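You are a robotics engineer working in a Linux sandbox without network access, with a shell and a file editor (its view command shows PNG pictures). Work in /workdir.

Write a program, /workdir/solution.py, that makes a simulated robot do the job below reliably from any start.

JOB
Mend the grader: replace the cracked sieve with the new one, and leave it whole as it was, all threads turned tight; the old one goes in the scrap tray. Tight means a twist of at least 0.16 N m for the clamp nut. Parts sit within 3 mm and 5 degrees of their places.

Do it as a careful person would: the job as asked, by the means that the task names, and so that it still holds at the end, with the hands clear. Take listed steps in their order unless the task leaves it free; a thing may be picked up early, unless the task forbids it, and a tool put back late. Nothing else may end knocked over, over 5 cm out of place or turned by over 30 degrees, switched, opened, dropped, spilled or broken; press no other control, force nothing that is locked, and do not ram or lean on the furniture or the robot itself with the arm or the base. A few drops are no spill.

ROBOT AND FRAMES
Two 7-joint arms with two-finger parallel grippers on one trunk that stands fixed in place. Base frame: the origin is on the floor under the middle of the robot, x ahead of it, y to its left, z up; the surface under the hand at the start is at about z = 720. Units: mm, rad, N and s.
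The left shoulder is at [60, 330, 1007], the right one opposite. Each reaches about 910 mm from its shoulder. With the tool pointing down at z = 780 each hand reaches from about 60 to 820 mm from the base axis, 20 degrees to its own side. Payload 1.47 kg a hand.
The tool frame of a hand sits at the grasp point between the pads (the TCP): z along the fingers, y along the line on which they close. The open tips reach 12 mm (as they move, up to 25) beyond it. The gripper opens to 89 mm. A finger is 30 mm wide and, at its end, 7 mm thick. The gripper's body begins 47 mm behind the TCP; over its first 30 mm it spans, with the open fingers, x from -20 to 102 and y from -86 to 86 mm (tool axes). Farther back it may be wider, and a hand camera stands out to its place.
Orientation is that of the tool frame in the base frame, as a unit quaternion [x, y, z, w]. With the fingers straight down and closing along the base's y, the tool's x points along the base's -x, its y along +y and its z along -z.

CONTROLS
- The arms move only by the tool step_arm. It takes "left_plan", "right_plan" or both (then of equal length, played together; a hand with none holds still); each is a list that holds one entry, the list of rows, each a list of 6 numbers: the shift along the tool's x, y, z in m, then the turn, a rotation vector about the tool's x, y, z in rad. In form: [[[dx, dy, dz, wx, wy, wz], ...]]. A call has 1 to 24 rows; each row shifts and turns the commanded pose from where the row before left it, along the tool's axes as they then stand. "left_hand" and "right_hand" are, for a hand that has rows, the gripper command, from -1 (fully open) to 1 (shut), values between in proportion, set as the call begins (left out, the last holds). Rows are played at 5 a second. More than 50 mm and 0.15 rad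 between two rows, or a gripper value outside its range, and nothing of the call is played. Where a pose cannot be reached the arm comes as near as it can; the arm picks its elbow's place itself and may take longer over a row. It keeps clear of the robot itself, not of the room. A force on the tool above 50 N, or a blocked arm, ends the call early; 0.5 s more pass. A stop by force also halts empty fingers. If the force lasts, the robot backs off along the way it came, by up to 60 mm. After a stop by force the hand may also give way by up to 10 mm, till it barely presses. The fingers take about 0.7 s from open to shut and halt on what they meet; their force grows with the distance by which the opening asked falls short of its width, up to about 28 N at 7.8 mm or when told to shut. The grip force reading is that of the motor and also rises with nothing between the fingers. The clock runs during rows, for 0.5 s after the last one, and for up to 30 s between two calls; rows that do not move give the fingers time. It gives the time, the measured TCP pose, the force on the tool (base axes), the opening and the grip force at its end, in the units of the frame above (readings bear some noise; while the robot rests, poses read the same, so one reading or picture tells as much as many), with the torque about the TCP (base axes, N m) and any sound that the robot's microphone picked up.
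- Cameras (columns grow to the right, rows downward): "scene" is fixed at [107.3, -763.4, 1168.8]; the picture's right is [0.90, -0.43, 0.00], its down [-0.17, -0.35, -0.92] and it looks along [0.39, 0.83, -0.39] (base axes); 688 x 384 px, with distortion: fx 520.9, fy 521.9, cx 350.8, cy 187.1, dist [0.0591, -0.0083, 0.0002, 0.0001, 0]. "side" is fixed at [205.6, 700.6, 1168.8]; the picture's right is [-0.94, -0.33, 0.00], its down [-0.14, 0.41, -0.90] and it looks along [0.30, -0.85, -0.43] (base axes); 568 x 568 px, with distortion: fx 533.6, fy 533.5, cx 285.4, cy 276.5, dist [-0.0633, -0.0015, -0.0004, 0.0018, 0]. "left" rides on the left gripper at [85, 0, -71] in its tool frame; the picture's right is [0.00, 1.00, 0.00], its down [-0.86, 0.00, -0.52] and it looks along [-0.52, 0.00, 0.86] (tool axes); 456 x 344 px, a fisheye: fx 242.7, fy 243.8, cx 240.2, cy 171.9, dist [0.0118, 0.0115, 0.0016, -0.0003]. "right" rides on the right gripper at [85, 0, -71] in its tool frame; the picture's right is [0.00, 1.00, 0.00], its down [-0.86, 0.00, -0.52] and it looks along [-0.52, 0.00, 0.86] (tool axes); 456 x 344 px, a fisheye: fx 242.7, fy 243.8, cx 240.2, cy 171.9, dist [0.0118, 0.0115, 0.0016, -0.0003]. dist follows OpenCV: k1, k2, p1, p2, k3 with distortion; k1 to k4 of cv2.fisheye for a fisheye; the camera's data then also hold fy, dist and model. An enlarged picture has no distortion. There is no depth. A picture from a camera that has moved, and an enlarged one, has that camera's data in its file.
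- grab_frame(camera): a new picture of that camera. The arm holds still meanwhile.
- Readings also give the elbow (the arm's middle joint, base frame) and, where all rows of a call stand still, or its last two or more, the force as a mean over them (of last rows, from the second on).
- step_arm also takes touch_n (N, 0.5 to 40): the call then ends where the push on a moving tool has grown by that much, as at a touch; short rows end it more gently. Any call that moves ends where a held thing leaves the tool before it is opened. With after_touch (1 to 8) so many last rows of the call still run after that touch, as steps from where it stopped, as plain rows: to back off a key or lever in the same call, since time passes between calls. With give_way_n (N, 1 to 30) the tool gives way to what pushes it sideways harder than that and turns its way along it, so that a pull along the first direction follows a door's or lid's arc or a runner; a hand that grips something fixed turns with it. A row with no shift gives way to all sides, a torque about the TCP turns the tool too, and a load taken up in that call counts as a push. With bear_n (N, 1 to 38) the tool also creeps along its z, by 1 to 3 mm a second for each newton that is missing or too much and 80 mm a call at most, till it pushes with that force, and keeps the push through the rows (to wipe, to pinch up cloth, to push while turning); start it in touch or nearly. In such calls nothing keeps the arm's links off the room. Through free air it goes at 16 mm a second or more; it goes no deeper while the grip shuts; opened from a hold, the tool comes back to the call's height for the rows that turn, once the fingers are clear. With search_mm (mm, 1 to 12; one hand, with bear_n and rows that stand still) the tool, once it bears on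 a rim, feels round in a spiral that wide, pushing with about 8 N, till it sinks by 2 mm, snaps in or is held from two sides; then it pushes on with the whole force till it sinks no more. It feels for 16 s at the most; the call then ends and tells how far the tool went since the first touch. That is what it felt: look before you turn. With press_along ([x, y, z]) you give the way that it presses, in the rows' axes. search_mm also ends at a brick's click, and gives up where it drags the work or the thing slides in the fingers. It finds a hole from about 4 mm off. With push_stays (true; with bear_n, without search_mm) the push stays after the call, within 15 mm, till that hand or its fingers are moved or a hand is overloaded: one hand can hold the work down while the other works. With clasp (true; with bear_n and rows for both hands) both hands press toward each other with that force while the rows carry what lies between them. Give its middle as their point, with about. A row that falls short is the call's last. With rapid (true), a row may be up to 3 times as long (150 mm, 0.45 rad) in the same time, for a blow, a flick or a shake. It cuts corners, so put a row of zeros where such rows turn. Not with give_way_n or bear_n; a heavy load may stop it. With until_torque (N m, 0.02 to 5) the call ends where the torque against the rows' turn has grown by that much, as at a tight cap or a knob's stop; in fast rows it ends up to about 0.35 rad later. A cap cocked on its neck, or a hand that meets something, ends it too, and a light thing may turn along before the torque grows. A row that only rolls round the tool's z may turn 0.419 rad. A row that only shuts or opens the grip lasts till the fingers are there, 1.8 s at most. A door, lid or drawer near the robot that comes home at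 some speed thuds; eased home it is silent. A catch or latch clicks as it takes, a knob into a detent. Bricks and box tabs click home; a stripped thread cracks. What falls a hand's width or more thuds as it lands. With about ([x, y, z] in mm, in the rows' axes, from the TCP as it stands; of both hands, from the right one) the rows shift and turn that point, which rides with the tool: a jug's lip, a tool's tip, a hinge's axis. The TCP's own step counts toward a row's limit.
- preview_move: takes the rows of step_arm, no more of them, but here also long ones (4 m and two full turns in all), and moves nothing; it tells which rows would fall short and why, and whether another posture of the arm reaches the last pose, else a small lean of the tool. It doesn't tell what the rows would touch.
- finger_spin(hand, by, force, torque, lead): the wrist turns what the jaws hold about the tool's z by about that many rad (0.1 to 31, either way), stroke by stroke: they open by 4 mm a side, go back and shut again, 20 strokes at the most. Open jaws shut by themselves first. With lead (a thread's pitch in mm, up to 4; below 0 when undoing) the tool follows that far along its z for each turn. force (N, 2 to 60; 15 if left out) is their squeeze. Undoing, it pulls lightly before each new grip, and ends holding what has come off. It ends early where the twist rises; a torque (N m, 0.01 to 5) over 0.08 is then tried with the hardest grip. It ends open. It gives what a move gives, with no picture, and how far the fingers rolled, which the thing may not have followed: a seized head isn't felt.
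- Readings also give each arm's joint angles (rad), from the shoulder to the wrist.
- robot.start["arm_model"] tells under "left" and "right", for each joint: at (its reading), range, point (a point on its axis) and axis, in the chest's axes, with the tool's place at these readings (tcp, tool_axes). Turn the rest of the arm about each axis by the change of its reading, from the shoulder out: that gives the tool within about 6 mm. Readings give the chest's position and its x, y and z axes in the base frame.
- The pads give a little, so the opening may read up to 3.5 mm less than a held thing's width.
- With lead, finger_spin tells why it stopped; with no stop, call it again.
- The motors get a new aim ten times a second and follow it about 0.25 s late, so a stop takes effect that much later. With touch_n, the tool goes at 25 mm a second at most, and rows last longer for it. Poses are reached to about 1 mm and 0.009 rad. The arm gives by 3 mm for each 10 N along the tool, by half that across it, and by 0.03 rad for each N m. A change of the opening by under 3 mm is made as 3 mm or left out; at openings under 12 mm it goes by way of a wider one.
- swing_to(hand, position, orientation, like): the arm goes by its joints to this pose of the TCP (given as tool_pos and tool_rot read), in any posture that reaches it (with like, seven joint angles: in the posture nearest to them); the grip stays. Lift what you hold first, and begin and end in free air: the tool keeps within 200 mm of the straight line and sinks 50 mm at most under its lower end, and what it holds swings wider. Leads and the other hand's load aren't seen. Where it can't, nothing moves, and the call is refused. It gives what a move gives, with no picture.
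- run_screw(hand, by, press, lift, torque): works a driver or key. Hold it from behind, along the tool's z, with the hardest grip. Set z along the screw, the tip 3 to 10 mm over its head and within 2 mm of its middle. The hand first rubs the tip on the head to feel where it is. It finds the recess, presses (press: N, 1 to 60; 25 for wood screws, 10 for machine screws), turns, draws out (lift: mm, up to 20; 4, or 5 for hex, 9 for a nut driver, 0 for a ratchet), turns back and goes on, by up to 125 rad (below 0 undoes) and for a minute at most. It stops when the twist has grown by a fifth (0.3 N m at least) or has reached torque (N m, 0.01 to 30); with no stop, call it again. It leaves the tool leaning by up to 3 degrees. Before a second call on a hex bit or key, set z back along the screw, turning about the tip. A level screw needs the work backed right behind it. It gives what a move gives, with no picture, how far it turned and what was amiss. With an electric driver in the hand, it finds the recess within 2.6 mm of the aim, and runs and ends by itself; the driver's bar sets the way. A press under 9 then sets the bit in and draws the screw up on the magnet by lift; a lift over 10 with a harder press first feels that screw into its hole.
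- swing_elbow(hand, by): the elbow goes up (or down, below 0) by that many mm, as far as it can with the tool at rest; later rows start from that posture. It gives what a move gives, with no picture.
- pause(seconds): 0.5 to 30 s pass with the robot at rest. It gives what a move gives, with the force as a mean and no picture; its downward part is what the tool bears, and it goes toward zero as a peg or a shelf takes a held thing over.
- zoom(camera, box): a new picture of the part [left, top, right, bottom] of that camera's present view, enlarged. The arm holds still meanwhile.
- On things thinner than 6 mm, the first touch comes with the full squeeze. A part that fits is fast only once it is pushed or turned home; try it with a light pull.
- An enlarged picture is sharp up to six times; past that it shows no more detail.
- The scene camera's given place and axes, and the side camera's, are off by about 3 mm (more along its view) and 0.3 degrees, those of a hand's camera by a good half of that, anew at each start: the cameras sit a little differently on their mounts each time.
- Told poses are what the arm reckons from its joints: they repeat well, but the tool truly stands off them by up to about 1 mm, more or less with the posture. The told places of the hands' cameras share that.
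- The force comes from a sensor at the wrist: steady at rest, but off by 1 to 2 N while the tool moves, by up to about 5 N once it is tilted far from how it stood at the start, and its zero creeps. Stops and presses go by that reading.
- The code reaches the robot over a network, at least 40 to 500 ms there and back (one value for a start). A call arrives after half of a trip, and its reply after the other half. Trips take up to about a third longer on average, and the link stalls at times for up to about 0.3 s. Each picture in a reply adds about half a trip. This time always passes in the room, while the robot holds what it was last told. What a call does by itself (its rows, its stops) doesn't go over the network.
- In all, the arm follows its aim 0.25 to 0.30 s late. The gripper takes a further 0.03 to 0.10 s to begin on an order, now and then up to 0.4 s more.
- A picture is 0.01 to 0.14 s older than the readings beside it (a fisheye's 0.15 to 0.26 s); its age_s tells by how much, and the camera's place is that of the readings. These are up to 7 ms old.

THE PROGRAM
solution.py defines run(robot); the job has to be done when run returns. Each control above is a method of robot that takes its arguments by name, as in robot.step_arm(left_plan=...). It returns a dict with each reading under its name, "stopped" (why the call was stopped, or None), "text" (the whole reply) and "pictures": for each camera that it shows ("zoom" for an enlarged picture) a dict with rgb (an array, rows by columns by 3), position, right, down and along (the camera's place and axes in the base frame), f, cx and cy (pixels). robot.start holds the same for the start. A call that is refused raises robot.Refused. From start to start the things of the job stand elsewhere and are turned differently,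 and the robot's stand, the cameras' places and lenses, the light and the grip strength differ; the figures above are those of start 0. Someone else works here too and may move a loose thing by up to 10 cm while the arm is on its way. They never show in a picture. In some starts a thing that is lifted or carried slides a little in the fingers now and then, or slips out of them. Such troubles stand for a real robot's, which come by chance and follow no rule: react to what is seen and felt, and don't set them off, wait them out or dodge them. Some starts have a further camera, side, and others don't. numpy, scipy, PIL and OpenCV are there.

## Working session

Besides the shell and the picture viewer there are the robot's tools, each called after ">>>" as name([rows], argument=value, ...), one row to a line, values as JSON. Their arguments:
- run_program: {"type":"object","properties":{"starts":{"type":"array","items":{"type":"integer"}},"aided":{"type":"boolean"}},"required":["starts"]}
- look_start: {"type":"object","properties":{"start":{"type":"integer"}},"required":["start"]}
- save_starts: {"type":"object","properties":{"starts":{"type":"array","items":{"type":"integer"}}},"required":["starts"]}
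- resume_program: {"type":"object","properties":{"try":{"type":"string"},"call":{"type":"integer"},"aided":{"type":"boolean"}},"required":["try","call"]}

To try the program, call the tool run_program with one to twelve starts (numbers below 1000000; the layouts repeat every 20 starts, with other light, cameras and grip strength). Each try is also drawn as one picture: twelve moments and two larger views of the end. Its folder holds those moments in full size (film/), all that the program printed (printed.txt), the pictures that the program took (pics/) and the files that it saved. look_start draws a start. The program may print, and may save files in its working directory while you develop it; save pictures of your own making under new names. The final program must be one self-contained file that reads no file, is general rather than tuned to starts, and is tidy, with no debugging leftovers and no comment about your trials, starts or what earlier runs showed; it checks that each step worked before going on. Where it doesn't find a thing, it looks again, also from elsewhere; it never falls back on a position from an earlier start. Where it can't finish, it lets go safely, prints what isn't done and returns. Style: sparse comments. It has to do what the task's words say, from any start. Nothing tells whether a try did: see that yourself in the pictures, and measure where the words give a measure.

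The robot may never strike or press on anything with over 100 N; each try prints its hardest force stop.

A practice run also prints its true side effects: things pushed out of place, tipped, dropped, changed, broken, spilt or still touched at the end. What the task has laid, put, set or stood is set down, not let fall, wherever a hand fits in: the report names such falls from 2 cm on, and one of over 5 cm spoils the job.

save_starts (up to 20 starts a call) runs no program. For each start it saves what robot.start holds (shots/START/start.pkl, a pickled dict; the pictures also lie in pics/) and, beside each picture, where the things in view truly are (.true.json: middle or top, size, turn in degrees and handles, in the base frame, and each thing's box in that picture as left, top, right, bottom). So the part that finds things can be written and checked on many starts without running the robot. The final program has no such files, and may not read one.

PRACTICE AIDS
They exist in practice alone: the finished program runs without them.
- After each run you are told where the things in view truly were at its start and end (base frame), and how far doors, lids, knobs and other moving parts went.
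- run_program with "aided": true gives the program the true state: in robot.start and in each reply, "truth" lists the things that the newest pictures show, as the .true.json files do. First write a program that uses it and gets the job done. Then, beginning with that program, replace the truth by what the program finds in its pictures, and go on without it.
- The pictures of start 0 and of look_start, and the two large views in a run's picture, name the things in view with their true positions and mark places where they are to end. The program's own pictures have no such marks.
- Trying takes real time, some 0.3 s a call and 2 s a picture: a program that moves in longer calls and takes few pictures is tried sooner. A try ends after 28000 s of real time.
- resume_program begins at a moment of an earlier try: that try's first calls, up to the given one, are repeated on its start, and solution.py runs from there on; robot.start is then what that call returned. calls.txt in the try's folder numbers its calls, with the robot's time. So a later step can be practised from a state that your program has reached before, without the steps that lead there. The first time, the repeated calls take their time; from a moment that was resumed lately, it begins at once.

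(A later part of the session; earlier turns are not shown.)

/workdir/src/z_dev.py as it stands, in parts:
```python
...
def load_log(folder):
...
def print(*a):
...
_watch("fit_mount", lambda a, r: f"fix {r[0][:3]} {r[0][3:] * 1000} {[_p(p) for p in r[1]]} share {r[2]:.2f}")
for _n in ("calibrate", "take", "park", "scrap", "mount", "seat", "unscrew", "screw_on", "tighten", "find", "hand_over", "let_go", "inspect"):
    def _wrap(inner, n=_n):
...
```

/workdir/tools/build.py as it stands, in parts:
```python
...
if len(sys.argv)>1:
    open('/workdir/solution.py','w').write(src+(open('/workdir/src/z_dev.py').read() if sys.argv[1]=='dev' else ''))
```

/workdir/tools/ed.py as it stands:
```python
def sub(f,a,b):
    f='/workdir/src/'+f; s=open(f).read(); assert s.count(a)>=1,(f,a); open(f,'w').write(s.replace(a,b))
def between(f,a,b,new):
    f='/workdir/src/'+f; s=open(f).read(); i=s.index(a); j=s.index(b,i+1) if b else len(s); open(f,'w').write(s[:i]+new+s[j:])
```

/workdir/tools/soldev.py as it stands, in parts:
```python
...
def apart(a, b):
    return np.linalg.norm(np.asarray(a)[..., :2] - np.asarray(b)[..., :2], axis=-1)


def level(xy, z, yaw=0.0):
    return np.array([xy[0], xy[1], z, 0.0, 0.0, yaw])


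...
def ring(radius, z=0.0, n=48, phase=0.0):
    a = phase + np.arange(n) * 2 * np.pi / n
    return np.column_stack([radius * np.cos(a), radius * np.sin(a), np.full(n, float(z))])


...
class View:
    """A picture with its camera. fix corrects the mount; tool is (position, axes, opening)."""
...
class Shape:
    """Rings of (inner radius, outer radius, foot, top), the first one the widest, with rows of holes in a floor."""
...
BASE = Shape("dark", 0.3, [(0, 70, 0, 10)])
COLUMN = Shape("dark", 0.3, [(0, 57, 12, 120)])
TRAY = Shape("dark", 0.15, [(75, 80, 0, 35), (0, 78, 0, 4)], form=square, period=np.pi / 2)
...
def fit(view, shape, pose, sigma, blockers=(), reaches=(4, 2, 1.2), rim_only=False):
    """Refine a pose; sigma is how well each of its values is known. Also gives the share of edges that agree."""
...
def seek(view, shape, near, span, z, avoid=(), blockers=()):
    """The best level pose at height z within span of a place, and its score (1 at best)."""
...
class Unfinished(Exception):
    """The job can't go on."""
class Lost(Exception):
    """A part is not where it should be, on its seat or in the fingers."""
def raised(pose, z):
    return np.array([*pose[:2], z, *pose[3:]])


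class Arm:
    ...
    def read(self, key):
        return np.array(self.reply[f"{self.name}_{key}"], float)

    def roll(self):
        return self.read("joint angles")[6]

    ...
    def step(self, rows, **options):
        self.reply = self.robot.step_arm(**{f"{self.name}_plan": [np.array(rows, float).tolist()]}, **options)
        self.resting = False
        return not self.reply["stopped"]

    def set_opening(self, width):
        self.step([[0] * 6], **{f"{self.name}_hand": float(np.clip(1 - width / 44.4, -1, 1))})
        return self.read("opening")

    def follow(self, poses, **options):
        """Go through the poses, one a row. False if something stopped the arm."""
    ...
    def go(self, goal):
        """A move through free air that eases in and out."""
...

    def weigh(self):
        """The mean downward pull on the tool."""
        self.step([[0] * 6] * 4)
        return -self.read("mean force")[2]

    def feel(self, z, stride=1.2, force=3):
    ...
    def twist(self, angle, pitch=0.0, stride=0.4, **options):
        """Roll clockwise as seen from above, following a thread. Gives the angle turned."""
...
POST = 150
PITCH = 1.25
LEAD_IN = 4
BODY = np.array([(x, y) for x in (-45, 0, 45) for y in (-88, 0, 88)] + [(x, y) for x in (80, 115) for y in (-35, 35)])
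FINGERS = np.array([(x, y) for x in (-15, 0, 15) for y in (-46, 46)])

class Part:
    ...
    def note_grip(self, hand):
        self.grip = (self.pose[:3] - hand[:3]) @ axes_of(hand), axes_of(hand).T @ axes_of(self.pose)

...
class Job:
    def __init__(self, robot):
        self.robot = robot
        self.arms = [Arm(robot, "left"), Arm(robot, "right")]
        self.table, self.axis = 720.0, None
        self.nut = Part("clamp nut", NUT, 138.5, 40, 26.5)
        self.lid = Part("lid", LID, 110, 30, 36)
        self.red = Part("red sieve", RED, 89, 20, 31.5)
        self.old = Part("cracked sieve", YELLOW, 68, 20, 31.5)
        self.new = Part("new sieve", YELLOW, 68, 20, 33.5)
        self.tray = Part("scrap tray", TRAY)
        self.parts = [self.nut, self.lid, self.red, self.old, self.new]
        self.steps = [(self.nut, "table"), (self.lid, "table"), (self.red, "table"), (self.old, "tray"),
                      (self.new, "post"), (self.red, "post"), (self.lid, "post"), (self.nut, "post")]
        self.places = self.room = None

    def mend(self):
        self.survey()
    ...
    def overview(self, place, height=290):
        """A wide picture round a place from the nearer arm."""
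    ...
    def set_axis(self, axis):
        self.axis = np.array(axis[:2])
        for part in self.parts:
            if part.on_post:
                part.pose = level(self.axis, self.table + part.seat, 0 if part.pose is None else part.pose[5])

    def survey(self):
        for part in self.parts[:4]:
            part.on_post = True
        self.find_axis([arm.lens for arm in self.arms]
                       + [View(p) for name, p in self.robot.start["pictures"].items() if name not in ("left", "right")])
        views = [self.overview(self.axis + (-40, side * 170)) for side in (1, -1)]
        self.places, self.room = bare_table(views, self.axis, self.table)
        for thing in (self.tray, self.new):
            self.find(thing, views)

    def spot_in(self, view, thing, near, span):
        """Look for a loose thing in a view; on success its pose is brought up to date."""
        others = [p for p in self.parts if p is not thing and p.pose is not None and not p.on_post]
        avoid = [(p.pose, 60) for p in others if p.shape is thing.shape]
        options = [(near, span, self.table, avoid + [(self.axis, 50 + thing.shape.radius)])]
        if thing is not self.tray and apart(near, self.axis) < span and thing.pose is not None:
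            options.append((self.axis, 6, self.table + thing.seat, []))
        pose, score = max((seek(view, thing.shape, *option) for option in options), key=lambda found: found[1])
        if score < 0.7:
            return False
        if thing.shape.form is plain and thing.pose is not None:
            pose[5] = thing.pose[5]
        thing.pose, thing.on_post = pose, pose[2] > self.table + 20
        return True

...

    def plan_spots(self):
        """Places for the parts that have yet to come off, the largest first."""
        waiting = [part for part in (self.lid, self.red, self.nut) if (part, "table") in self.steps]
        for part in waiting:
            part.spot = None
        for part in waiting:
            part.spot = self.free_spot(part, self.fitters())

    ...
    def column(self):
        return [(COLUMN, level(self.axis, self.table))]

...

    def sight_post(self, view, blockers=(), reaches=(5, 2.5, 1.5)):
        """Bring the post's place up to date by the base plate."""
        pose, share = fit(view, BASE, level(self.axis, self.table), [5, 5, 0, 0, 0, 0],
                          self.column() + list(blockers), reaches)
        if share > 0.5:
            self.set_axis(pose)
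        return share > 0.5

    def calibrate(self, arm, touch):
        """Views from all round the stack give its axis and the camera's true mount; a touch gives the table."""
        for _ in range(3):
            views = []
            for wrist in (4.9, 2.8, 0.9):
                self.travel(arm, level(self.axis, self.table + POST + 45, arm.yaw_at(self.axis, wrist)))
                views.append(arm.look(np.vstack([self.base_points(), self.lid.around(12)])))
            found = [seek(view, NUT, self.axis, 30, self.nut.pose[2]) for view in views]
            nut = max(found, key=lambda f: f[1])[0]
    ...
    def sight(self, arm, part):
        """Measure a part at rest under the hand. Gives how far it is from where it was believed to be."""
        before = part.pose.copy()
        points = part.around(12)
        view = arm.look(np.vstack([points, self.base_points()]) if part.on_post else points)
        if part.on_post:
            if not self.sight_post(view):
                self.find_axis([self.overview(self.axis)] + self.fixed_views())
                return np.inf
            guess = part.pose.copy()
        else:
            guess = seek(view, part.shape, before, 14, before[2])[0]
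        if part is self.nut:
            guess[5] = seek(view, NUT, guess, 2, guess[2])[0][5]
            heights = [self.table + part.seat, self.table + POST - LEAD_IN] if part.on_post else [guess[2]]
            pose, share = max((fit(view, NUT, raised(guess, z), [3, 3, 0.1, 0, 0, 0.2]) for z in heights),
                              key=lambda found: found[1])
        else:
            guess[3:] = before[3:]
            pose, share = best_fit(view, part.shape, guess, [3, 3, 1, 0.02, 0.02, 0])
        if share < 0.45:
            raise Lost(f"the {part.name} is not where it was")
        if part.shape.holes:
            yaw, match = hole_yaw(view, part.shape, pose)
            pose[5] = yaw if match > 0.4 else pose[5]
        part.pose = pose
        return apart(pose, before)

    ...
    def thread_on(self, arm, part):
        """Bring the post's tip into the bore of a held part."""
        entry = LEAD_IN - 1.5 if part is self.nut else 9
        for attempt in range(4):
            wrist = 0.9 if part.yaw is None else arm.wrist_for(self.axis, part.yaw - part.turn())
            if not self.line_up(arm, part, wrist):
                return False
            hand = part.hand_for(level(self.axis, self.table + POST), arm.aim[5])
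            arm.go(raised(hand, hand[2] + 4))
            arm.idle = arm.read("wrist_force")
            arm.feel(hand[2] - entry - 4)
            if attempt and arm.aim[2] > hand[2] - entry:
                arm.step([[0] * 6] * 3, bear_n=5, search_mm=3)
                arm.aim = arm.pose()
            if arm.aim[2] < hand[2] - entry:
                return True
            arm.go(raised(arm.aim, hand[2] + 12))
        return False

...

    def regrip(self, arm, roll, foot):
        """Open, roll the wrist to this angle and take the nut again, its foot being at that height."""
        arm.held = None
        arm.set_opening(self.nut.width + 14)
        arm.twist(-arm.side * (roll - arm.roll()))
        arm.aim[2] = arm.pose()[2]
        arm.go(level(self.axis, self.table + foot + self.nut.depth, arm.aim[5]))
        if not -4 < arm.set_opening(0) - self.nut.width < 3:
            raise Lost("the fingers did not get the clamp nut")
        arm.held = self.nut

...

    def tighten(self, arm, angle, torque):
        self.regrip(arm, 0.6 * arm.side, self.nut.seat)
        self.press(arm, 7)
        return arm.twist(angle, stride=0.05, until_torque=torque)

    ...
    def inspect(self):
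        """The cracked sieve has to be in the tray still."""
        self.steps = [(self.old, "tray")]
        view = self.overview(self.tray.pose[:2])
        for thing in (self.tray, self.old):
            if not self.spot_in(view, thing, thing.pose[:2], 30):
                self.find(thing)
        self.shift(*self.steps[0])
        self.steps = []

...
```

View /workdir/view/a.png

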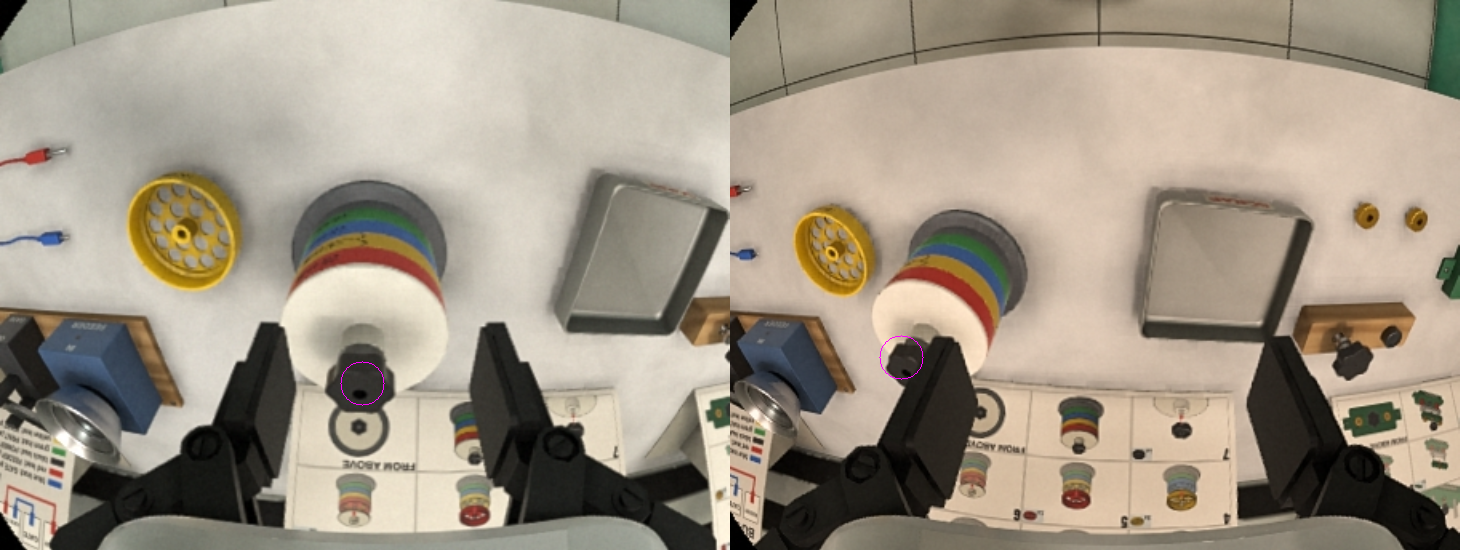

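```bash
cd /workdir && python - <<'E'
import sys; sys.path.insert(0,'tools')
from ed import *
sub('a_vision.py','COLUMN = Shape("dark", 0.3, [(0, 57, 12, 120)])','COLUMN = Shape("dark", 0.3, [(0, 57, 12, 120), (0, 22, 120, 168)])')
sub('d_job.py','LEAD_IN = 4\n','LEAD_IN = 4\nFREE = POST - LEAD_IN\n')
sub('d_job.py','''        self.places = self.room = None
''','''        self.places = self.room = None
        self.nut_foot = self.nut.seat
''')
between('d_job.py','    def spot_in(','    def plan_spots(','''    def levels(self, part):
        """The heights that a part's foot may have on the post."""
        if part is self.nut:
            return [self.table + np.clip(self.nut_foot, part.seat - 1, FREE), self.table + FREE]
        return [self.table + part.seat]

    def spot_in(self, view, thing, near, span):
        """Look for a loose thing in a view. Gives its pose, or None."""
        others = [p for p in self.parts if p is not thing and p.pose is not None]
        avoid = [(p.pose, 60) for p in others if p.shape is thing.shape and not p.on_post]
        options = [(near, span, self.table, avoid + [(self.axis, 50 + thing.shape.radius)], self.column())]
        if thing.pose is not None and all(p.seat < thing.seat for p in others if p.on_post):
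            options += [(self.axis, 20, z) for z in self.levels(thing) if apart(near, self.axis) < span]
        pose, score = max((seek(view, thing.shape, *option) for option in options), key=lambda found: found[1])
        return pose if score > 0.7 else None

    def found_at(self, thing, pose):
        if thing.shape.form is plain and thing.pose is not None:
            pose[5] = thing.pose[5]
        thing.pose, thing.on_post = pose, pose[2] > self.table + 20
        if thing.on_post and apart(pose, self.axis) > 5:
            self.set_axis(pose)

    def find(self, thing, views=()):
        """Find a loose thing: in the given views, round its last place, then all over the table."""
        for view in views:
            pose = self.spot_in(view, thing, self.axis, 450)
            if pose is not None:
                return self.found_at(thing, pose)
        last = self.axis if thing.pose is None else thing.pose[:2]
        for offset, span in (((0, 0), 130), ((60, 0), 190), ((-40, 150), 450), ((-40, -150), 450),
                             ((100, 150), 450), ((100, -150), 450), ((0, 320), 450), ((0, -320), 450)):
            pose = self.spot_in(self.overview(last + offset, 240 if span < 200 else 290), thing, last, span)
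            if pose is not None and apart(pose, last) > 15:
                # A second viewpoint tells it from something higher up that only looks like it.
                pose = self.spot_in(self.overview(pose[:2] + (35, 0), 215), thing, pose[:2], 15)
            if pose is not None:
                return self.found_at(thing, pose)
        raise Unfinished(f"the {thing.name} was not found")

''')
sub('d_job.py','''        for thing in (self.tray, self.new):
            self.find(thing, views)
''','''        self.find(self.tray, views)
        self.find(self.new, views[::-1])
''')
between('d_job.py','    def sight_post(','    def calibrate(','''    def sight_post(self, view, blockers=()):
        """Bring the post's place up to date by the base plate."""
        def attempt(place):
            start = level(place, self.table)
            return fit(view, BASE, start, [5, 5, 0, 0, 0, 0], [(COLUMN, start), *blockers], (5, 2.5, 1.5))

        pose, share = attempt(self.axis)
        if share <= 0.5:
            starts = self.axis + np.vstack([ring(7, 0, 6), ring(14, 0, 12)])[:, :2]
            pose, share = attempt(max(map(attempt, starts), key=lambda found: found[1])[0])
        if share > 0.5:
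            self.set_axis(pose)
        return share > 0.5

''')
sub('d_job.py','[self.table + part.seat, self.table + POST - LEAD_IN] if part.on_post else [guess[2]]','self.levels(part) if part.on_post else [guess[2]]')
between('d_job.py','    def regrip(','    def tighten(','''    def regrip(self, arm, roll):
        """Open, roll the wrist to this angle and take the nut again."""
        arm.held = None
        arm.set_opening(self.nut.width + 14)
        arm.twist(-arm.side * (roll - arm.roll()))
        arm.aim[2] = arm.pose()[2]
        arm.go(level(self.axis, self.table + np.clip(self.nut_foot, self.nut.seat, FREE) + self.nut.depth, arm.aim[5]))
        arm.tare()
        if not -4 < arm.set_opening(0) - self.nut.width < 3:
            raise Lost("the fingers did not get the clamp nut")
        arm.held = self.nut

    def press(self, arm, depth):
        """Bearing down keeps the grader from turning on the table."""
        arm.follow([raised(arm.aim, arm.aim[2] - depth)] * 2)

    def wind(self, arm, angle, *pace, **options):
        """Turn the nut, keeping count of its height on the thread."""
        self.nut_foot -= arm.twist(angle, *pace, **options) * PITCH / (2 * np.pi)

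    def unscrew(self, arm):
        """Long strokes stop short of the thread's end, because a freed nut can jam if it is turned on."""
        def to_go():
            return (FREE - self.nut_foot) * 2 * np.pi / PITCH - 0.45

        self.nut_foot = FREE if self.nut.pose[2] > self.table + FREE - 0.5 else max(self.nut_foot, self.nut.seat - 1)
        for stroke in range(20):
            if to_go() < 0.2:
                break
            self.regrip(arm, -2.45 * arm.side)
            angle = min(to_go(), 4.8)
            if stroke == 0 and angle > 1:
                self.press(arm, 5)
                self.wind(arm, -0.9, 0, 0.1)
                self.press(arm, -5)
                angle -= 0.9
            self.wind(arm, -angle, PITCH, until_torque=0.2)
        if not any(self.lifts_off(arm) for _ in range(12)):
            raise Unfinished("the clamp nut does not come off")

    def lifts_off(self, arm):
        """A short turn and a light pull. If the thread still holds, the hand feels the grader's weight."""
        self.regrip(arm, -2.0 - 0.45 * arm.side)
        self.wind(arm, -0.9, PITCH, 0.1, until_torque=0.15)
        self.nut.pose = level(self.axis, self.table + FREE)
        self.nut.note_grip(arm.pose())
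        self.press(arm, -4)
        if arm.weigh() < 2.5:
            return True
        self.press(arm, 4)
        return False

    def screw_on(self, arm):
        """Run the nut down and tighten it. False if it does not come to bear on the lid."""
        self.nut_foot = FREE
        for _ in range(14):
            self.regrip(arm, 2.45 * arm.side)
            self.wind(arm, 4.8, PITCH / 2, 0.3, until_torque=0.1)
            if arm.reply["stopped"] and self.nut_foot < self.nut.seat + 2.5:
                break
        else:
            return False
        self.nut_foot = self.nut.seat - 0.5
        for _ in range(3):
            for angle, torque in ((1.1, 0.3), (0.25, 0.4), (0.25, 0.4)):
                self.tighten(arm, angle, torque)
            if self.tighten(arm, 0.25, 0.25) < 0.17:
                return True
        raise Unfinished("the clamp nut does not hold the twist")

''')
sub('d_job.py','self.regrip(arm, 0.6 * arm.side, self.nut.seat)','self.regrip(arm, 0.6 * arm.side)')
sub('d_job.py','''            if not self.spot_in(view, thing, thing.pose[:2], 30):
                self.find(thing)
''','''            pose = self.spot_in(view, thing, thing.pose[:2], 30)
            if pose is None:
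                self.find(thing)
            else:
                self.found_at(thing, pose)
''')
sub('d_job.py','arm.idle = arm.read("wrist_force")','arm.tare()')
sub('c_arm.py','''    def weigh(self):
        """The mean downward pull on the tool."""
        self.step([[0] * 6] * 4)
        return -self.read("mean force")[2]
''','''    def tare(self):
        self.idle = self.read("wrist_force")

    def weigh(self):
        """The downward pull on the tool since it was tared."""
        self.step([[0] * 6] * 4)
        return (self.idle - self.read("mean force"))[2]
''')
sub('z_dev.py','"unscrew", "screw_on"','"unscrew", "lifts_off", "screw_on"')
E
python tools/build.py dev && cp solution.py tools/soldev.py && awk 'length>120{print FILENAME": "FNR": "length}' src/[a-d]*.py
cat > tools/t_refind.py <<'E'
import sys,time; sys.path.insert(0,'/workdir/tools')
import soldev as S, numpy as np
from scipy.spatial.transform import Rotation
S.REPLAY=True
class X: n=0
S.SPY=X
log=S.load_log('runs/025_start25')
class R: start=log[0][2]
job=S.Job(R); job.table=718.6
for p in job.parts[:4]: p.on_post=True
job.set_axis([606.75,-101.36]); job.new.pose=S.level((586,-285),718.6); job.nut.on_post=False
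def view(n,fix=np.zeros(6)):
    cam=log[n][1]['camera']; r=next(log[m][2] for m in range(n,0,-1) if cam+'_tool_pos' in log[m][2])
    tool=(np.array(r[cam+'_tool_pos']),Rotation.from_quat(r[cam+'_tool_rot']).as_matrix(),r[cam+'_opening'])
    arm=job.arms[cam=='right']
    return S.View({**list(log[n][2]['pictures'].values())[0],'position':tool[0]+tool[1]@arm.mount},fix,tool)
fix=np.array([.25,-1.14,-1.79,-.002,.0014,.0008])
job.nut_foot=146
for n,span in ((115,130),(117,190),(120,450)):
    t=time.time(); print(n,job.spot_in(view(n,fix*(n<120)),job.nut,job.axis,span),time.time()-t)
for n,a in ((123,(606.75,-101.36)),(135,(620,-106))):
    job.set_axis(a); t=time.time(); print(job.sight_post(view(n,fix)),job.axis,time.time()-t)
E
python tools/t_refind.py | grep -v "fit BASE"
```

```text
 #0 seek NUT span 130 -> [622.75 -171.36 718.60 | 0.0 0.0 25.8] score 0.28
 #0 seek NUT span 20 -> [616.75 -113.36 864.60 | 0.0 0.0 25.8] score 0.90
 #0 seek NUT span 20 -> [616.75 -113.36 864.60 | 0.0 0.0 25.8] score 0.90
115 [ 616.75 -113.36  864.6     0.      0.      0.45] 0.238419771194458
 #0 seek NUT span 190 -> [740.75 -143.36 718.60 | 0.0 0.0 0.0] score 0.80
 #0 seek NUT span 20 -> [616.75 -113.36 864.60 | 0.0 0.0 25.8] score 0.96
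 #0 seek NUT span 20 -> [616.75 -113.36 864.60 | 0.0 0.0 25.8] score 0.96
117 [ 616.75 -113.36  864.6     0.      0.      0.45] 0.4021568298339844
 #0 seek NUT span 450 -> [831.75 -134.36 718.60 | 0.0 0.0 51.6] score 0.70
 #0 seek NUT span 20 -> [618.75 -117.36 864.60 | 0.0 0.0 25.8] score 0.39
 #0 seek NUT span 20 -> [618.75 -117.36 864.60 | 0.0 0.0 25.8] score 0.39
120 [ 831.75 -134.36  718.6     0.      0.      0.9 ] 0.8389999866485596
True [ 616.73 -114.96] 0.5931501388549805
True [ 616.6  -115.89] 0.5933396816253662
```

```bash
cd /workdir; ls; wc -l src/*.py; cat src/a_vision.py
```

```text
lib0.py
pics
runs
shots
solution.py
src
src_018
src_023
start0
tools
view
  316 src/a_vision.py
  108 src/b_find.py
  161 src/c_arm.py
  681 src/d_job.py
  128 src/z_dev.py
 1394 total
"""Replace the cracked sieve of the button grader.

Units are mm and rad in the base frame. The pose of a part is
[x, y, z of the middle of its foot, lean about x, lean about y, yaw].
"""
from contextlib import suppress

import cv2
import numpy as np
from scipy.optimize import least_squares
from scipy.spatial.transform import Rotation

UP = np.array([0.0, 0.0, 1.0])
CELL = 3.0


def rot(vector):
    return cv2.Rodrigues(np.array(vector, float))[0]


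def rotvec(matrix):
    return Rotation.from_matrix(matrix).as_rotvec()


def wrap(angle, period=2 * np.pi):
    return (angle + period / 2) % period - period / 2


def unit(v):
    return v / np.linalg.norm(v, axis=-1, keepdims=True)


def apart(a, b):
    return np.linalg.norm(np.asarray(a)[..., :2] - np.asarray(b)[..., :2], axis=-1)


def level(xy, z, yaw=0.0):
    return np.array([xy[0], xy[1], z, 0.0, 0.0, yaw])


def axes_of(pose):
    return rot([pose[3], pose[4], 0]) @ rot(UP * pose[5])


def pose_of(position, axes):
    lean = np.cross(UP, axes[:, 2])
    lean *= np.arctan2(np.linalg.norm(lean), axes[2, 2]) / max(np.linalg.norm(lean), 1e-12)
    flat = rot(-lean) @ axes
    return np.array([*position, lean[0], lean[1], np.arctan2(flat[1, 0], flat[0, 0])])


def lean_of(pose):
    return np.hypot(pose[3], pose[4])


def ring(radius, z=0.0, n=48, phase=0.0):
    a = phase + np.arange(n) * 2 * np.pi / n
    return np.column_stack([radius * np.cos(a), radius * np.sin(a), np.full(n, float(z))])


def disc(radius, step):
    g = np.arange(-(radius // step), radius // step + 1) * step
    x, y = np.meshgrid(g, g)
    keep = np.hypot(x, y) <= radius
    return np.column_stack([x[keep], y[keep], np.zeros(keep.sum())])


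def fingertip(opening):
    """How far the tips reach beyond the TCP."""
    return np.interp(opening, [0, 20, 30, 40, 60, 89], [24.5, 25.5, 25, 24.4, 21.4, 12.7])


# ---------------------------------------------------------------- pictures

def tint(colours, name):
    r, g, b = colours[..., 0], colours[..., 1], colours[..., 2]
    if name == "yellow":
        return np.minimum(r, g) - b
    if name == "red":
        return r - np.maximum(g, b)
    if name == "green":
        return g - np.maximum(r, b)
    if name == "blue":
        return b - np.maximum(r, g)
    if name == "cream":
        return 3 * g - 2 * b
    return -(r + g + b) / 3


class View:
    """A picture with its camera. fix corrects the mount; tool is (position, axes, opening)."""

    def __init__(self, picture, fix=np.zeros(6), tool=None):
        self.picture, self.tool = picture, tool
        self.rgb = cv2.GaussianBlur(np.asarray(picture["rgb"], np.float32), (0, 0), 0.7)
        self.log = np.log(self.rgb + 10)
        self.eye, self.axes = self.mounted(fix)

    def mounted(self, fix):
        told = np.column_stack([self.picture[k] for k in ("right", "down", "along")])
        return self.picture["position"] + told @ fix[:3], told @ rot(fix[3:])

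    def project(self, points, plain=False):
        pic = self.picture
        x, y, z = np.moveaxis((points - self.eye) @ self.axes, -1, 0)
        k = pic.get("dist")
        if pic.get("model") == "fisheye" and not plain:
            r = np.hypot(x, y) + 1e-9
            t = np.arctan2(r, z)
            s = t * np.polyval([k[3], k[2], k[1], k[0], 1], np.minimum(t, 1.5) ** 2) / r
            u, v = x * s, y * s
        else:
            u, v = x / np.maximum(z, 1e-3), y / np.maximum(z, 1e-3)
            if k is not None and not plain:
                q = np.minimum(u * u + v * v, 2)
                s = np.polyval([k[4], k[1], k[0], 1], q)
                u, v = (u * s + 2 * k[2] * u * v + k[3] * (q + 2 * u * u),
                        v * s + 2 * k[3] * u * v + k[2] * (q + 2 * v * v))
        return np.stack([pic["f"] * u + pic["cx"], pic.get("fy", pic["f"]) * v + pic["cy"]], -1)

    def sample(self, image, points):
        """Values of the image at the points; NaN outside it."""
        uv = np.clip(self.project(points), -9, 9999).astype(np.float32)
        flat = uv.reshape(-1, 2)
        rows = np.resize(flat, (-(-len(flat) // 1024), 1024, 2))
        got = cv2.remap(image, rows, None, cv2.INTER_LINEAR, borderValue=(np.nan,) * 3)
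        return got.reshape(-1, *image.shape[2:])[:len(flat)].reshape(*uv.shape[:-1], *image.shape[2:])

    def fingers_hide(self, points):
        hidden = np.zeros(points.shape[:-1], bool)
        if self.tool is not None:
            position, axes, opening = self.tool
            eye, ray = (self.eye - position) @ axes, (points - self.eye) @ axes
            tip = fingertip(opening)
            for x in (17, 0, -17):
                t = (x - eye[0]) / np.minimum(ray[..., 0], -1e-6)
                out, z = np.abs(eye[1] + t * ray[..., 1]) - opening / 2, eye[2] + t * ray[..., 2]
                hidden |= (z < tip + 2) & (out > -2) & (out < 16 + 1.5 * np.maximum(0, tip - 30 - z))
                hidden |= z < -42
        return hidden


# ---------------------------------------------------------------- shapes

def plain(angle):
    return 1.0


def lobed(angle):
    return 1 + 0.0675 * (np.cos(6 * angle) - 1)


def square(angle):
    return (np.cos(angle) ** 16 + np.sin(angle) ** 16) ** (-1 / 16)


class Shape:
    """Rings of (inner radius, outer radius, foot, top), the first one the widest, with rows of holes in a floor."""

    def __init__(self, colour, contrast, rings, holes=(), form=plain, period=0.0, bore=None):
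        self.colour, self.contrast, self.rings, self.holes = colour, contrast, rings, holes
        self.form, self.period, self.bore = form, period, bore
        _, radius, self.low, self.high = rings[0]
        self.height = max(r[3] for r in rings)
        self.rim = ring(radius, 0, 120)
        self.rim *= np.reshape(self.swell(self.rim), (-1, 1))
        self.radius = np.linalg.norm(self.rim, axis=1).max()
        loops = [self.rim + self.high * UP, self.rim + self.low * UP]
        for count, radius, size in holes:
            loops += [middle + ring(size / 2, z, 14) for middle in ring(radius, 0, count) for z in (0, 3)]
        self.points = np.vstack(loops)
        self.tangents = unit(np.vstack([np.roll(p, -1, 0) - np.roll(p, 1, 0) for p in loops]))
        self.on_rim = np.arange(len(self.points)) < 2 * len(self.rim)

    def swell(self, p):
        return self.form(np.arctan2(p[..., 1], p[..., 0]))

    def pierced(self, p, yaw=0.0):
        r, angle = np.hypot(p[..., 0], p[..., 1]), np.arctan2(p[..., 1], p[..., 0]) - yaw
        inside = np.zeros(angle.shape, bool)
        for count, radius, size in self.holes:
            a = wrap(angle, 2 * np.pi / count)
            inside |= np.hypot(r * np.cos(a) - radius, r * np.sin(a)) < size / 2
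        return inside

    def hit(self, eye, points, floor=True):
        """Whether the rays from the eye through the points meet the shape (in its own frame)."""
        ray = points - eye
        ray = ray / np.minimum(ray[:, 2:], -1e-6)
        met = np.zeros(len(points), bool)
        for inner, outer, foot, top in self.rings:
            if floor or top > 3:
                levels = np.linspace(foot, top, int((top - foot) / 1.5) + 2)
                p = eye + (levels - eye[2])[:, None, None] * ray
                r = np.hypot(p[..., 0], p[..., 1]) / self.swell(p)
                solid = (r >= inner) & (r <= outer)
                met |= (solid & ~self.pierced(p) if top <= 3 else solid).any(0)
        return met

    def hides(self, pose, eye, points):
        axes = axes_of(pose)
        return self.hit((eye - pose[:3]) @ axes, (points - pose[:3]) @ axes)


SIEVE_RINGS = [(53, 56, 6, 27), (49, 52.5, 0, 9), (0, 50, 0, 3), (0, 10, 0, 20)]
YELLOW = Shape("yellow", 0.3, SIEVE_RINGS, [(13, 38.8, 16), (6, 20.3, 16)], period=2 * np.pi)
RED = Shape("red", 0.3, SIEVE_RINGS, [(10, 36.7, 20)], period=np.pi / 5)
LID = Shape("cream", 0.08, [(0, 56, 6, 9.7), (0, 52.5, 0, 6), (0, 15, 9, 28)], bore=(5.7, 28))
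NUT = Shape("dark", 0.5, [(0, 20, 4, 19), (0, 13, 0, 4)], form=lobed, period=np.pi / 3)
BASE = Shape("dark", 0.3, [(0, 70, 0, 10)])
COLUMN = Shape("dark", 0.3, [(0, 57, 12, 120), (0, 22, 120, 168)])
TRAY = Shape("dark", 0.15, [(75, 80, 0, 35), (0, 78, 0, 4)], form=square, period=np.pi / 2)


def outline(view, shape, pose, blockers=()):
    """The visible silhouette: indices of the shape's points, and outward directions in its frame."""
    axes = axes_of(pose)
    eye = (view.eye - pose[:3]) @ axes
    side = unit(np.cross(shape.points - eye, shape.tangents))
    a, b = shape.hit(eye, shape.points + 0.3 * side), shape.hit(eye, shape.points - 0.3 * side)
    out = np.where(a[:, None], -side, side)
    keep = a != b
    for shift in (-2, 2):
        p = (shape.points + shift * out) @ axes.T + pose[:3]
        keep &= np.isfinite(view.sample(view.rgb[..., 0], p)) & ~view.fingers_hide(p)
        for other, other_pose in blockers:
            keep &= ~other.hides(other_pose, view.eye, p)
    return np.flatnonzero(keep), out[keep]


def trace(view, shape, pose, reach, blockers=(), rim_only=False):
    """Edges near the silhouette, as model points and the planes (camera frame) they should lie in."""
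    index, out = outline(view, shape, pose, blockers)
    if rim_only:
        index, out = index[shape.on_rim[index]], out[shape.on_rim[index]]
    if len(index) < 8:
        return np.zeros((0, 3)), np.zeros((0, 3)), 0
    axes = axes_of(pose)
    p = shape.points[index] @ axes.T + pose[:3]
    out, along = out @ axes.T, shape.tangents[index] @ axes.T
    s = np.arange(-reach - 0.5, reach + 0.55, 0.1)
    lines = p[:, None] + s[:, None] * out[:, None]
    image = tint(view.rgb, shape.colour)
    profile = np.mean([view.sample(image, lines + d * along[:, None]) for d in (-0.7, 0, 0.7)], 0)
    drop = np.nan_to_num(profile[:, :-6] - profile[:, 6:])
    drop = cv2.GaussianBlur(drop.astype(np.float32), (7, 1), 1.5)
    peak = drop.argmax(1)
    strength = drop.max(1)
    good = (peak > 0) & (peak < drop.shape[1] - 1) & (strength > max(0.8, 0.15 * np.median(strength)))
    seen = p + s[peak + 3][:, None] * out
    planes = unit(np.cross(seen - view.eye, along)) @ view.axes
    return shape.points[index][good], planes[good], len(index)


def misses(points, planes, pose, eye, axes):
    return (((points @ axes_of(pose).T + pose[:3] - eye) @ axes) * planes).sum(1)


def softened(errors, reach):
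    e = errors / (reach / 6)
    return np.sign(e) * np.sqrt(np.log1p(e * e))


def fit(view, shape, pose, sigma, blockers=(), reaches=(4, 2, 1.2), rim_only=False):
    """Refine a pose; sigma is how well each of its values is known. Also gives the share of edges that agree."""
    start, sigma = np.array(pose, float), np.maximum(sigma, 1e-6)
    pose, share = start, 0.0
    for reach in reaches:
        points, planes, count = trace(view, shape, pose, reach, blockers, rim_only)
        if len(points) < 8:
            return start, 0.0

        def errors(x):
            return np.append(softened(misses(points, planes, start + x * sigma, view.eye, view.axes), reach), x)

        pose = start + least_squares(errors, (pose - start) / sigma, max_nfev=30).x * sigma
        share = np.sum(np.abs(misses(points, planes, pose, view.eye, view.axes)) < 0.5) / count
    return pose, share


def best_fit(view, shape, pose, sigma):
    """A shining wall can pass for the rim, so the fit is begun in several ways."""
    flat = fit(view, shape, pose, np.multiply(sigma, [1, 1, 0, 0, 0, 0]), (), (5, 2.5), True)[0]
    ways = [(flat, (2, 1.2)), (pose, (3, 1.5, 1.2)), (pose, (7, 3, 1.5, 1.2))]
    return max((fit(view, shape, start, sigma, (), reaches, True) for start, reaches in ways), key=lambda f: f[1])


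def fit_mount(views, items, rise):
    """Correct a hand camera's mount from views all round parts on one axis.

    items are (shape, pose, play, blockers); rise is how well their height is known.
    Gives the correction, the poses and the share of edges that agree in the worst view.
    """
    sigma = np.array([9, 9, rise] + [2] * 3 + [0.003] * 3
                     + [s for item in items for s in (item[2], item[2], 0.2, 0.2)])

    def unpack(x):
        x = x * sigma
        return x[3:9], [item[1] + level(x[:2] + own[:2], x[2] + own[2], own[3])
                        for item, own in zip(items, x[9:].reshape(-1, 4))]

    def gaps(x):
        fix, poses = unpack(x)
        return [np.concatenate([misses(*edges[:2], pose, *view.mounted(fix)) for edges, pose in zip(row, poses)])
                for view, row in zip(views, seen)]

    x = np.zeros(len(sigma))
    for reach in (5, 3, 1.5, 1.2):
        fix, poses = unpack(x)
        for view in views:
            view.eye, view.axes = view.mounted(fix)
        seen = [[trace(view, item[0], pose, reach, item[3], True) for item, pose in zip(items, poses)]
                for view in views]
        x = least_squares(lambda x: np.append(0.3 * softened(np.concatenate(gaps(x)), reach), x), x, max_nfev=30).x
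    shares = [np.sum(np.abs(e) < 0.5) / max(1, sum(edges[2] for edges in row)) for e, row in zip(gaps(x), seen)]
    return (*unpack(x), min(shares))
```

```bash
cd /workdir; cat src/b_find.py
```

```text
def grid(middle, span, step, z):
    g = np.arange(-(span // step), span // step + 1) * step
    x, y = np.meshgrid(g + middle[0], g + middle[1], indexing="ij")
    return np.dstack([x, y, np.full(x.shape, float(z))])


def find_grader(views, table):
    """The axis that fits the four coloured bands best in all views, and how well."""
    best = np.array([560.0, 0.0])
    for span, step, heights in ((500, 10, (16.5,)), (50, 2, (9, 24))):
        places = grid(best, span, step, table).reshape(-1, 3)
        total = np.zeros(len(places))
        for view in views:
            facing = np.arctan2(*(view.eye - places)[:, 1::-1].T)
            a = facing[:, None] + np.radians([-60, -30, 0, 30, 60])
            wall = places[:, None] + 56 * np.dstack([np.cos(a), np.sin(a), 0 * a])
            bands = []
            for k, colour in enumerate(("green", "blue", "yellow", "red")):
                seen = [view.sample(tint(view.log, colour), wall + (26 + 21 * k + h) * UP) for h in heights]
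                bands.append(np.clip(np.nan_to_num(seen) / 0.25, 0, 1).mean((0, 2)))
            total += np.prod(bands, 0) ** 0.5
        best = places[total.argmax(), :2] if step > 2 else places[total > 0.97 * total.max() - 1e-9, :2].mean(0)
    return best, total.max()


def seek(view, shape, near, span, z, avoid=(), blockers=()):
    """The best level pose at height z within span of a place, and its score (1 at best)."""
    step = 2.0 if span < 200 else 3.0
    pad = int(shape.radius / step) + 4
    area = grid(near, span + pad * step, step, z)
    places = area[pad:-pad, pad:-pad]

    def layer(height, colour):
        points = area + height * UP
        image = view.sample(tint(view.log, colour), points)
        image[view.fingers_hide(points)] = np.nan
        for other, pose in blockers:
            image[other.hides(pose, view.eye, points.reshape(-1, 3)).reshape(image.shape)] = np.nan
        return image

    def at(image, p):
        i, j = np.rint(p[:2] / step).astype(int) + pad
        return image[i:i + len(places), j:j + len(places)]

    high, low = layer(shape.high, shape.colour), layer(shape.low, shape.colour)
    allowed = apart(places, near) <= span
    for place, distance in avoid:
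        allowed &= apart(places, place) > distance
    weight = 1.0
    if shape.bore:
        top = layer(shape.bore[1], "dark")
        around = np.max([at(top, p) for p in ring(10, 0, 8)], 0)
        hole = np.max([at(top, p) for p in disc(step, step)], 0)
        weight = np.clip(np.nan_to_num(hole - around) / 0.3, 0, 1)
    best = (level(near, z), 0.0)
    for yaw in [0] if shape.form is plain else np.arange(0, shape.period - 1e-6, 6 / shape.radius * 1.5):
        rim = shape.rim[::3] @ rot(UP * yaw).T
        normals = np.cross(shape.tangents[:120:3] @ rot(UP * yaw).T, UP)
        total, count = np.zeros(allowed.shape), np.zeros(allowed.shape)
        for p, n in zip(rim, normals):
            inner, outer = p - 1.3 * step * n, p + 1.3 * step * n
            far = (places[..., :2] + (p - view.eye)[:2]) @ n[:2] > 0
            drop = np.where(far, at(high, inner) - at(high, outer), at(low, inner) - at(low, outer))
            total += np.clip(np.nan_to_num(drop) / shape.contrast, -0.5, 1)
            count += np.isfinite(drop)
        score = cv2.blur(total / np.maximum(count, 0.5 * len(rim)), (2, 2)) * weight * allowed
        if score.max() > best[1]:
            best = (level(places.reshape(-1, 3)[score.argmax()], z, yaw), score.max())
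    return best


def hole_yaw(view, shape, pose):
    """The yaw of a sieve by its holes, nearest to the pose's, and how well the pattern fits."""
    points = disc(48, 1.5) + 1.5 * UP
    axes = axes_of(pose)
    placed = points @ axes.T + pose[:3]
    seen = view.sample(tint(view.log, shape.colour), placed)
    keep = np.isfinite(seen) & ~view.fingers_hide(placed) & ~shape.hit((view.eye - pose[:3]) @ axes, points, False)
    if keep.sum() < 300:
        return pose[5], 0.0
    turns = np.arange(-shape.period / 2, shape.period / 2, np.radians(1))
    solid = 1.0 - shape.pierced(points[keep], turns[:, None])
    match = unit(solid - solid.mean(1, keepdims=True)) @ unit(seen[keep] - seen[keep].mean() + 1e-9)
    return pose[5] + turns[match.argmax()], match.max()


def bare_table(views, axis, table):
    """Places round the grader, and how far each is from anything but bare table."""
    places = grid(axis, 480, CELL, table)
    bare = np.zeros(places.shape[:2], bool)
    for view in views:
        smooth = cv2.GaussianBlur(view.log, (0, 0), 1.0)
        slope = np.hypot(*np.gradient(smooth, axis=(0, 1))).max(2)
        edges, colour = view.sample(cv2.dilate(slope, np.ones((2, 2))), places), view.sample(smooth, places)
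        visible = np.isfinite(edges) & ~view.fingers_hide(places)
        nearby = visible & (np.abs(apart(places, axis) - 130) < 45)
        if nearby.sum() < 500:
            continue
        shade = np.nan_to_num(colour - np.median(colour[nearby], 0))
        calm = visible & (np.nan_to_num(edges) < 0.025) & (np.ptp(shade, axis=2) < 0.15) & (shade.mean(2) > -0.8)
        calm = cv2.morphologyEx(calm.astype(np.uint8), cv2.MORPH_OPEN, np.ones((5, 5)))
        labels = cv2.connectedComponents(calm, connectivity=4)[1]
        votes = np.bincount(labels[nearby & (calm > 0)], minlength=2)
        bare |= (labels == votes.argmax()) & (calm > 0)
    bare = cv2.morphologyEx(np.pad(bare, 2).astype(np.uint8), cv2.MORPH_CLOSE, np.ones((2, 2)))
    return places, CELL * cv2.distanceTransform(bare, cv2.DIST_L2, 5)[2:-2, 2:-2]
```

```bash
cd /workdir; cat src/c_arm.py
```

```text
# ---------------------------------------------------------------- arms

FLIP = np.diag([-1.0, 1.0, -1.0])
REACH = 680
PALM = 46
WRIST = (0.45, 5.4)


class Unfinished(Exception):
    """The job can't go on."""


class Lost(Exception):
    """A part is not where it should be, on its seat or in the fingers."""


def raised(pose, z):
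    return np.array([*pose[:2], z, *pose[3:]])


class Arm:
    """One arm. Its poses are written like a part's: zero lean points the fingers straight down."""

    def __init__(self, robot, name):
        self.robot, self.name, self.side = robot, name, 1 if name == "left" else -1
        self.reply = start = robot.start
        self.shoulder = start["chest position"] + start["arm_model"][name]["point"][0] @ np.array(start["chest axes"])
        self.fix = np.zeros(6)
        self.lens = View(start["pictures"][name], tool=self.tool())
        self.mount = (self.lens.eye - self.tool()[0]) @ self.tool()[1]
        self.aim = level((0, 0), 0, self.yaw_at(self.read("tool_pos"), np.pi + self.roll()))
        self.aim = self.pose()
        self.held, self.resting, self.idle = None, False, np.zeros(3)

    def read(self, key):
        return np.array(self.reply[f"{self.name}_{key}"], float)

    def roll(self):
        return self.read("joint angles")[6]

    def tool(self):
        return self.read("tool_pos"), Rotation.from_quat(self.read("tool_rot")).as_matrix(), self.read("opening")

    def pose(self):
        position, axes, _ = self.tool()
        pose = pose_of(position, axes @ FLIP)
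        pose[5] = self.aim[5] + wrap(pose[5] - self.aim[5])
        return pose

    def bearing(self, place):
        return np.arctan2(place[1] - self.shoulder[1], place[0] - self.shoulder[0])

    def yaw_at(self, place, wrist=0.9):
        """The yaw there with the wrist this far from the end of its travel."""
        return self.bearing(place) + self.side * wrist

    def wrist_for(self, place, yaw):
        return self.side * (yaw - self.bearing(place)) % (2 * np.pi)

    def distance(self, place):
        return apart(place, self.shoulder)

    def step(self, rows, **options):
        self.reply = self.robot.step_arm(**{f"{self.name}_plan": [np.array(rows, float).tolist()]}, **options)
        self.resting = False
        return not self.reply["stopped"]

    def set_opening(self, width):
        self.step([[0] * 6], **{f"{self.name}_hand": float(np.clip(1 - width / 44.4, -1, 1))})
        return self.read("opening")

    def follow(self, poses, **options):
        """Go through the poses, one a row. False if something stopped the arm."""
        for first in range(0, len(poses), 24):
            path = [self.aim, *poses[first:first + 24]]
            frames = [axes_of(pose) @ FLIP for pose in path]
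            rows = [[*(b[:3] - a[:3]) @ axes / 1000, *rotvec(axes.T @ turned)]
                    for a, b, axes, turned in zip(path, path[1:], frames, frames[1:])]
            if not self.step(rows, **options):
                here = self.pose()
                self.aim = min(path, key=lambda pose: np.abs(pose - here) @ [1, 1, 1, 99, 99, 99])
                self.aim = raised(self.aim, here[2]) if apart(self.aim, here) < 1.5 else here
                self.aim[5] = here[5]
                self.check_hold()
                return False
            self.aim = np.array(path[-1])
        self.check_hold()
        return True

    def check_hold(self):
        if self.held and self.read("opening") < self.held.width - 8:
            self.held.carried_to(self.pose())
            raise Lost(f"the {self.held.name} has left the fingers")

    def go(self, goal):
        """A move through free air that eases in and out."""
        for _ in range(3):
            change = goal - self.aim
            rows = max(np.linalg.norm(change[:3]) / (30 if self.held else 45), np.linalg.norm(change[3:]) / 0.14)
            n = int(rows) + 3 if rows > 0.3 else 1
            speeds = np.minimum(np.minimum(np.arange(1, n + 1), np.arange(n, 0, -1)), 2)
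            shares = [*np.cumsum(speeds) / speeds.sum(), 1, 1]
            if not self.follow([self.aim + share * change for share in shares]):
                raise Lost(f"the {self.name} arm was stopped on its way")
            error = self.pose() - goal
            if np.linalg.norm(error[:3]) < 2.5 and np.linalg.norm(error[3:]) < 0.03:
                self.aim = goal + 0.4 * error
                return
            self.aim = self.pose()
        raise Lost(f"the {self.name} arm can't reach {np.round(goal[:3])}")

    def crooked(self):
        return abs(self.read("joint angles")[2])

    def straighten(self):
        """Bring the elbow back over the forearm, so that the shoulder stays clear of its limits."""
        roll = self.wrist_for(self.aim, self.aim[5]) - np.pi
        like = [-self.side * self.bearing(self.aim), -0.7, 0, 2.5, 0, 1.3, roll]
        turn = Rotation.from_matrix(axes_of(self.aim) @ FLIP).as_quat()
        with suppress(self.robot.Refused):
            self.reply = self.robot.swing_to(hand=self.name, position=self.aim[:3].tolist(),
                                             orientation=turn.tolist(), like=[float(q) for q in like])

    def tare(self):
        self.idle = self.read("wrist_force")

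    def weigh(self):
        """The downward pull on the tool since it was tared."""
        self.step([[0] * 6] * 4)
        return (self.idle - self.read("mean force"))[2]

    def feel(self, z, stride=1.2, force=3):
        """Straight up or down to a height. False if it meets something first."""
        n = int(abs(z - self.aim[2]) / stride) + 1
        return self.follow([raised(self.aim, h) for h in np.linspace(self.aim[2], z, n + 1)[1:]], touch_n=force)

    def twist(self, angle, pitch=0.0, stride=0.4, **options):
        """Roll clockwise as seen from above, following a thread. Gives the angle turned."""
        before, roll, n = self.aim[5], self.roll(), int(abs(angle) / stride) + 1
        if self.step([[0, 0, pitch * angle / n / (2000 * np.pi), 0, 0, angle / n]] * n, **options):
            self.aim = self.aim - level((0, 0), pitch * angle / (2 * np.pi), angle)
        else:
            self.aim[5] += self.side * (self.roll() - roll)
            self.aim = self.pose()
        return before - self.aim[5]

    def look(self, points=None):
        """The hand camera's whole view, or the part of it round these points."""
        position, axes, _ = tool = self.tool()
        if points is None:
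            picture = self.robot.grab_frame(camera=self.name)["pictures"][self.name]
        else:
            uv = self.lens.project((points - position) @ axes @ self.lens.tool[1].T + self.lens.tool[0])
            size = np.array(self.lens.rgb.shape[1::-1])
            low = np.clip(uv.min(0), 0, size - 40)
            box = [*low, *np.clip(uv.max(0), low + 40, size)]
            picture = self.robot.zoom(camera=self.name, box=[int(v) for v in box])["pictures"]["zoom"]
        # The camera's place is reckoned from the tool's, so that eye and hand agree.
        return View({**picture, "position": position + axes @ self.mount}, self.fix, tool)
```

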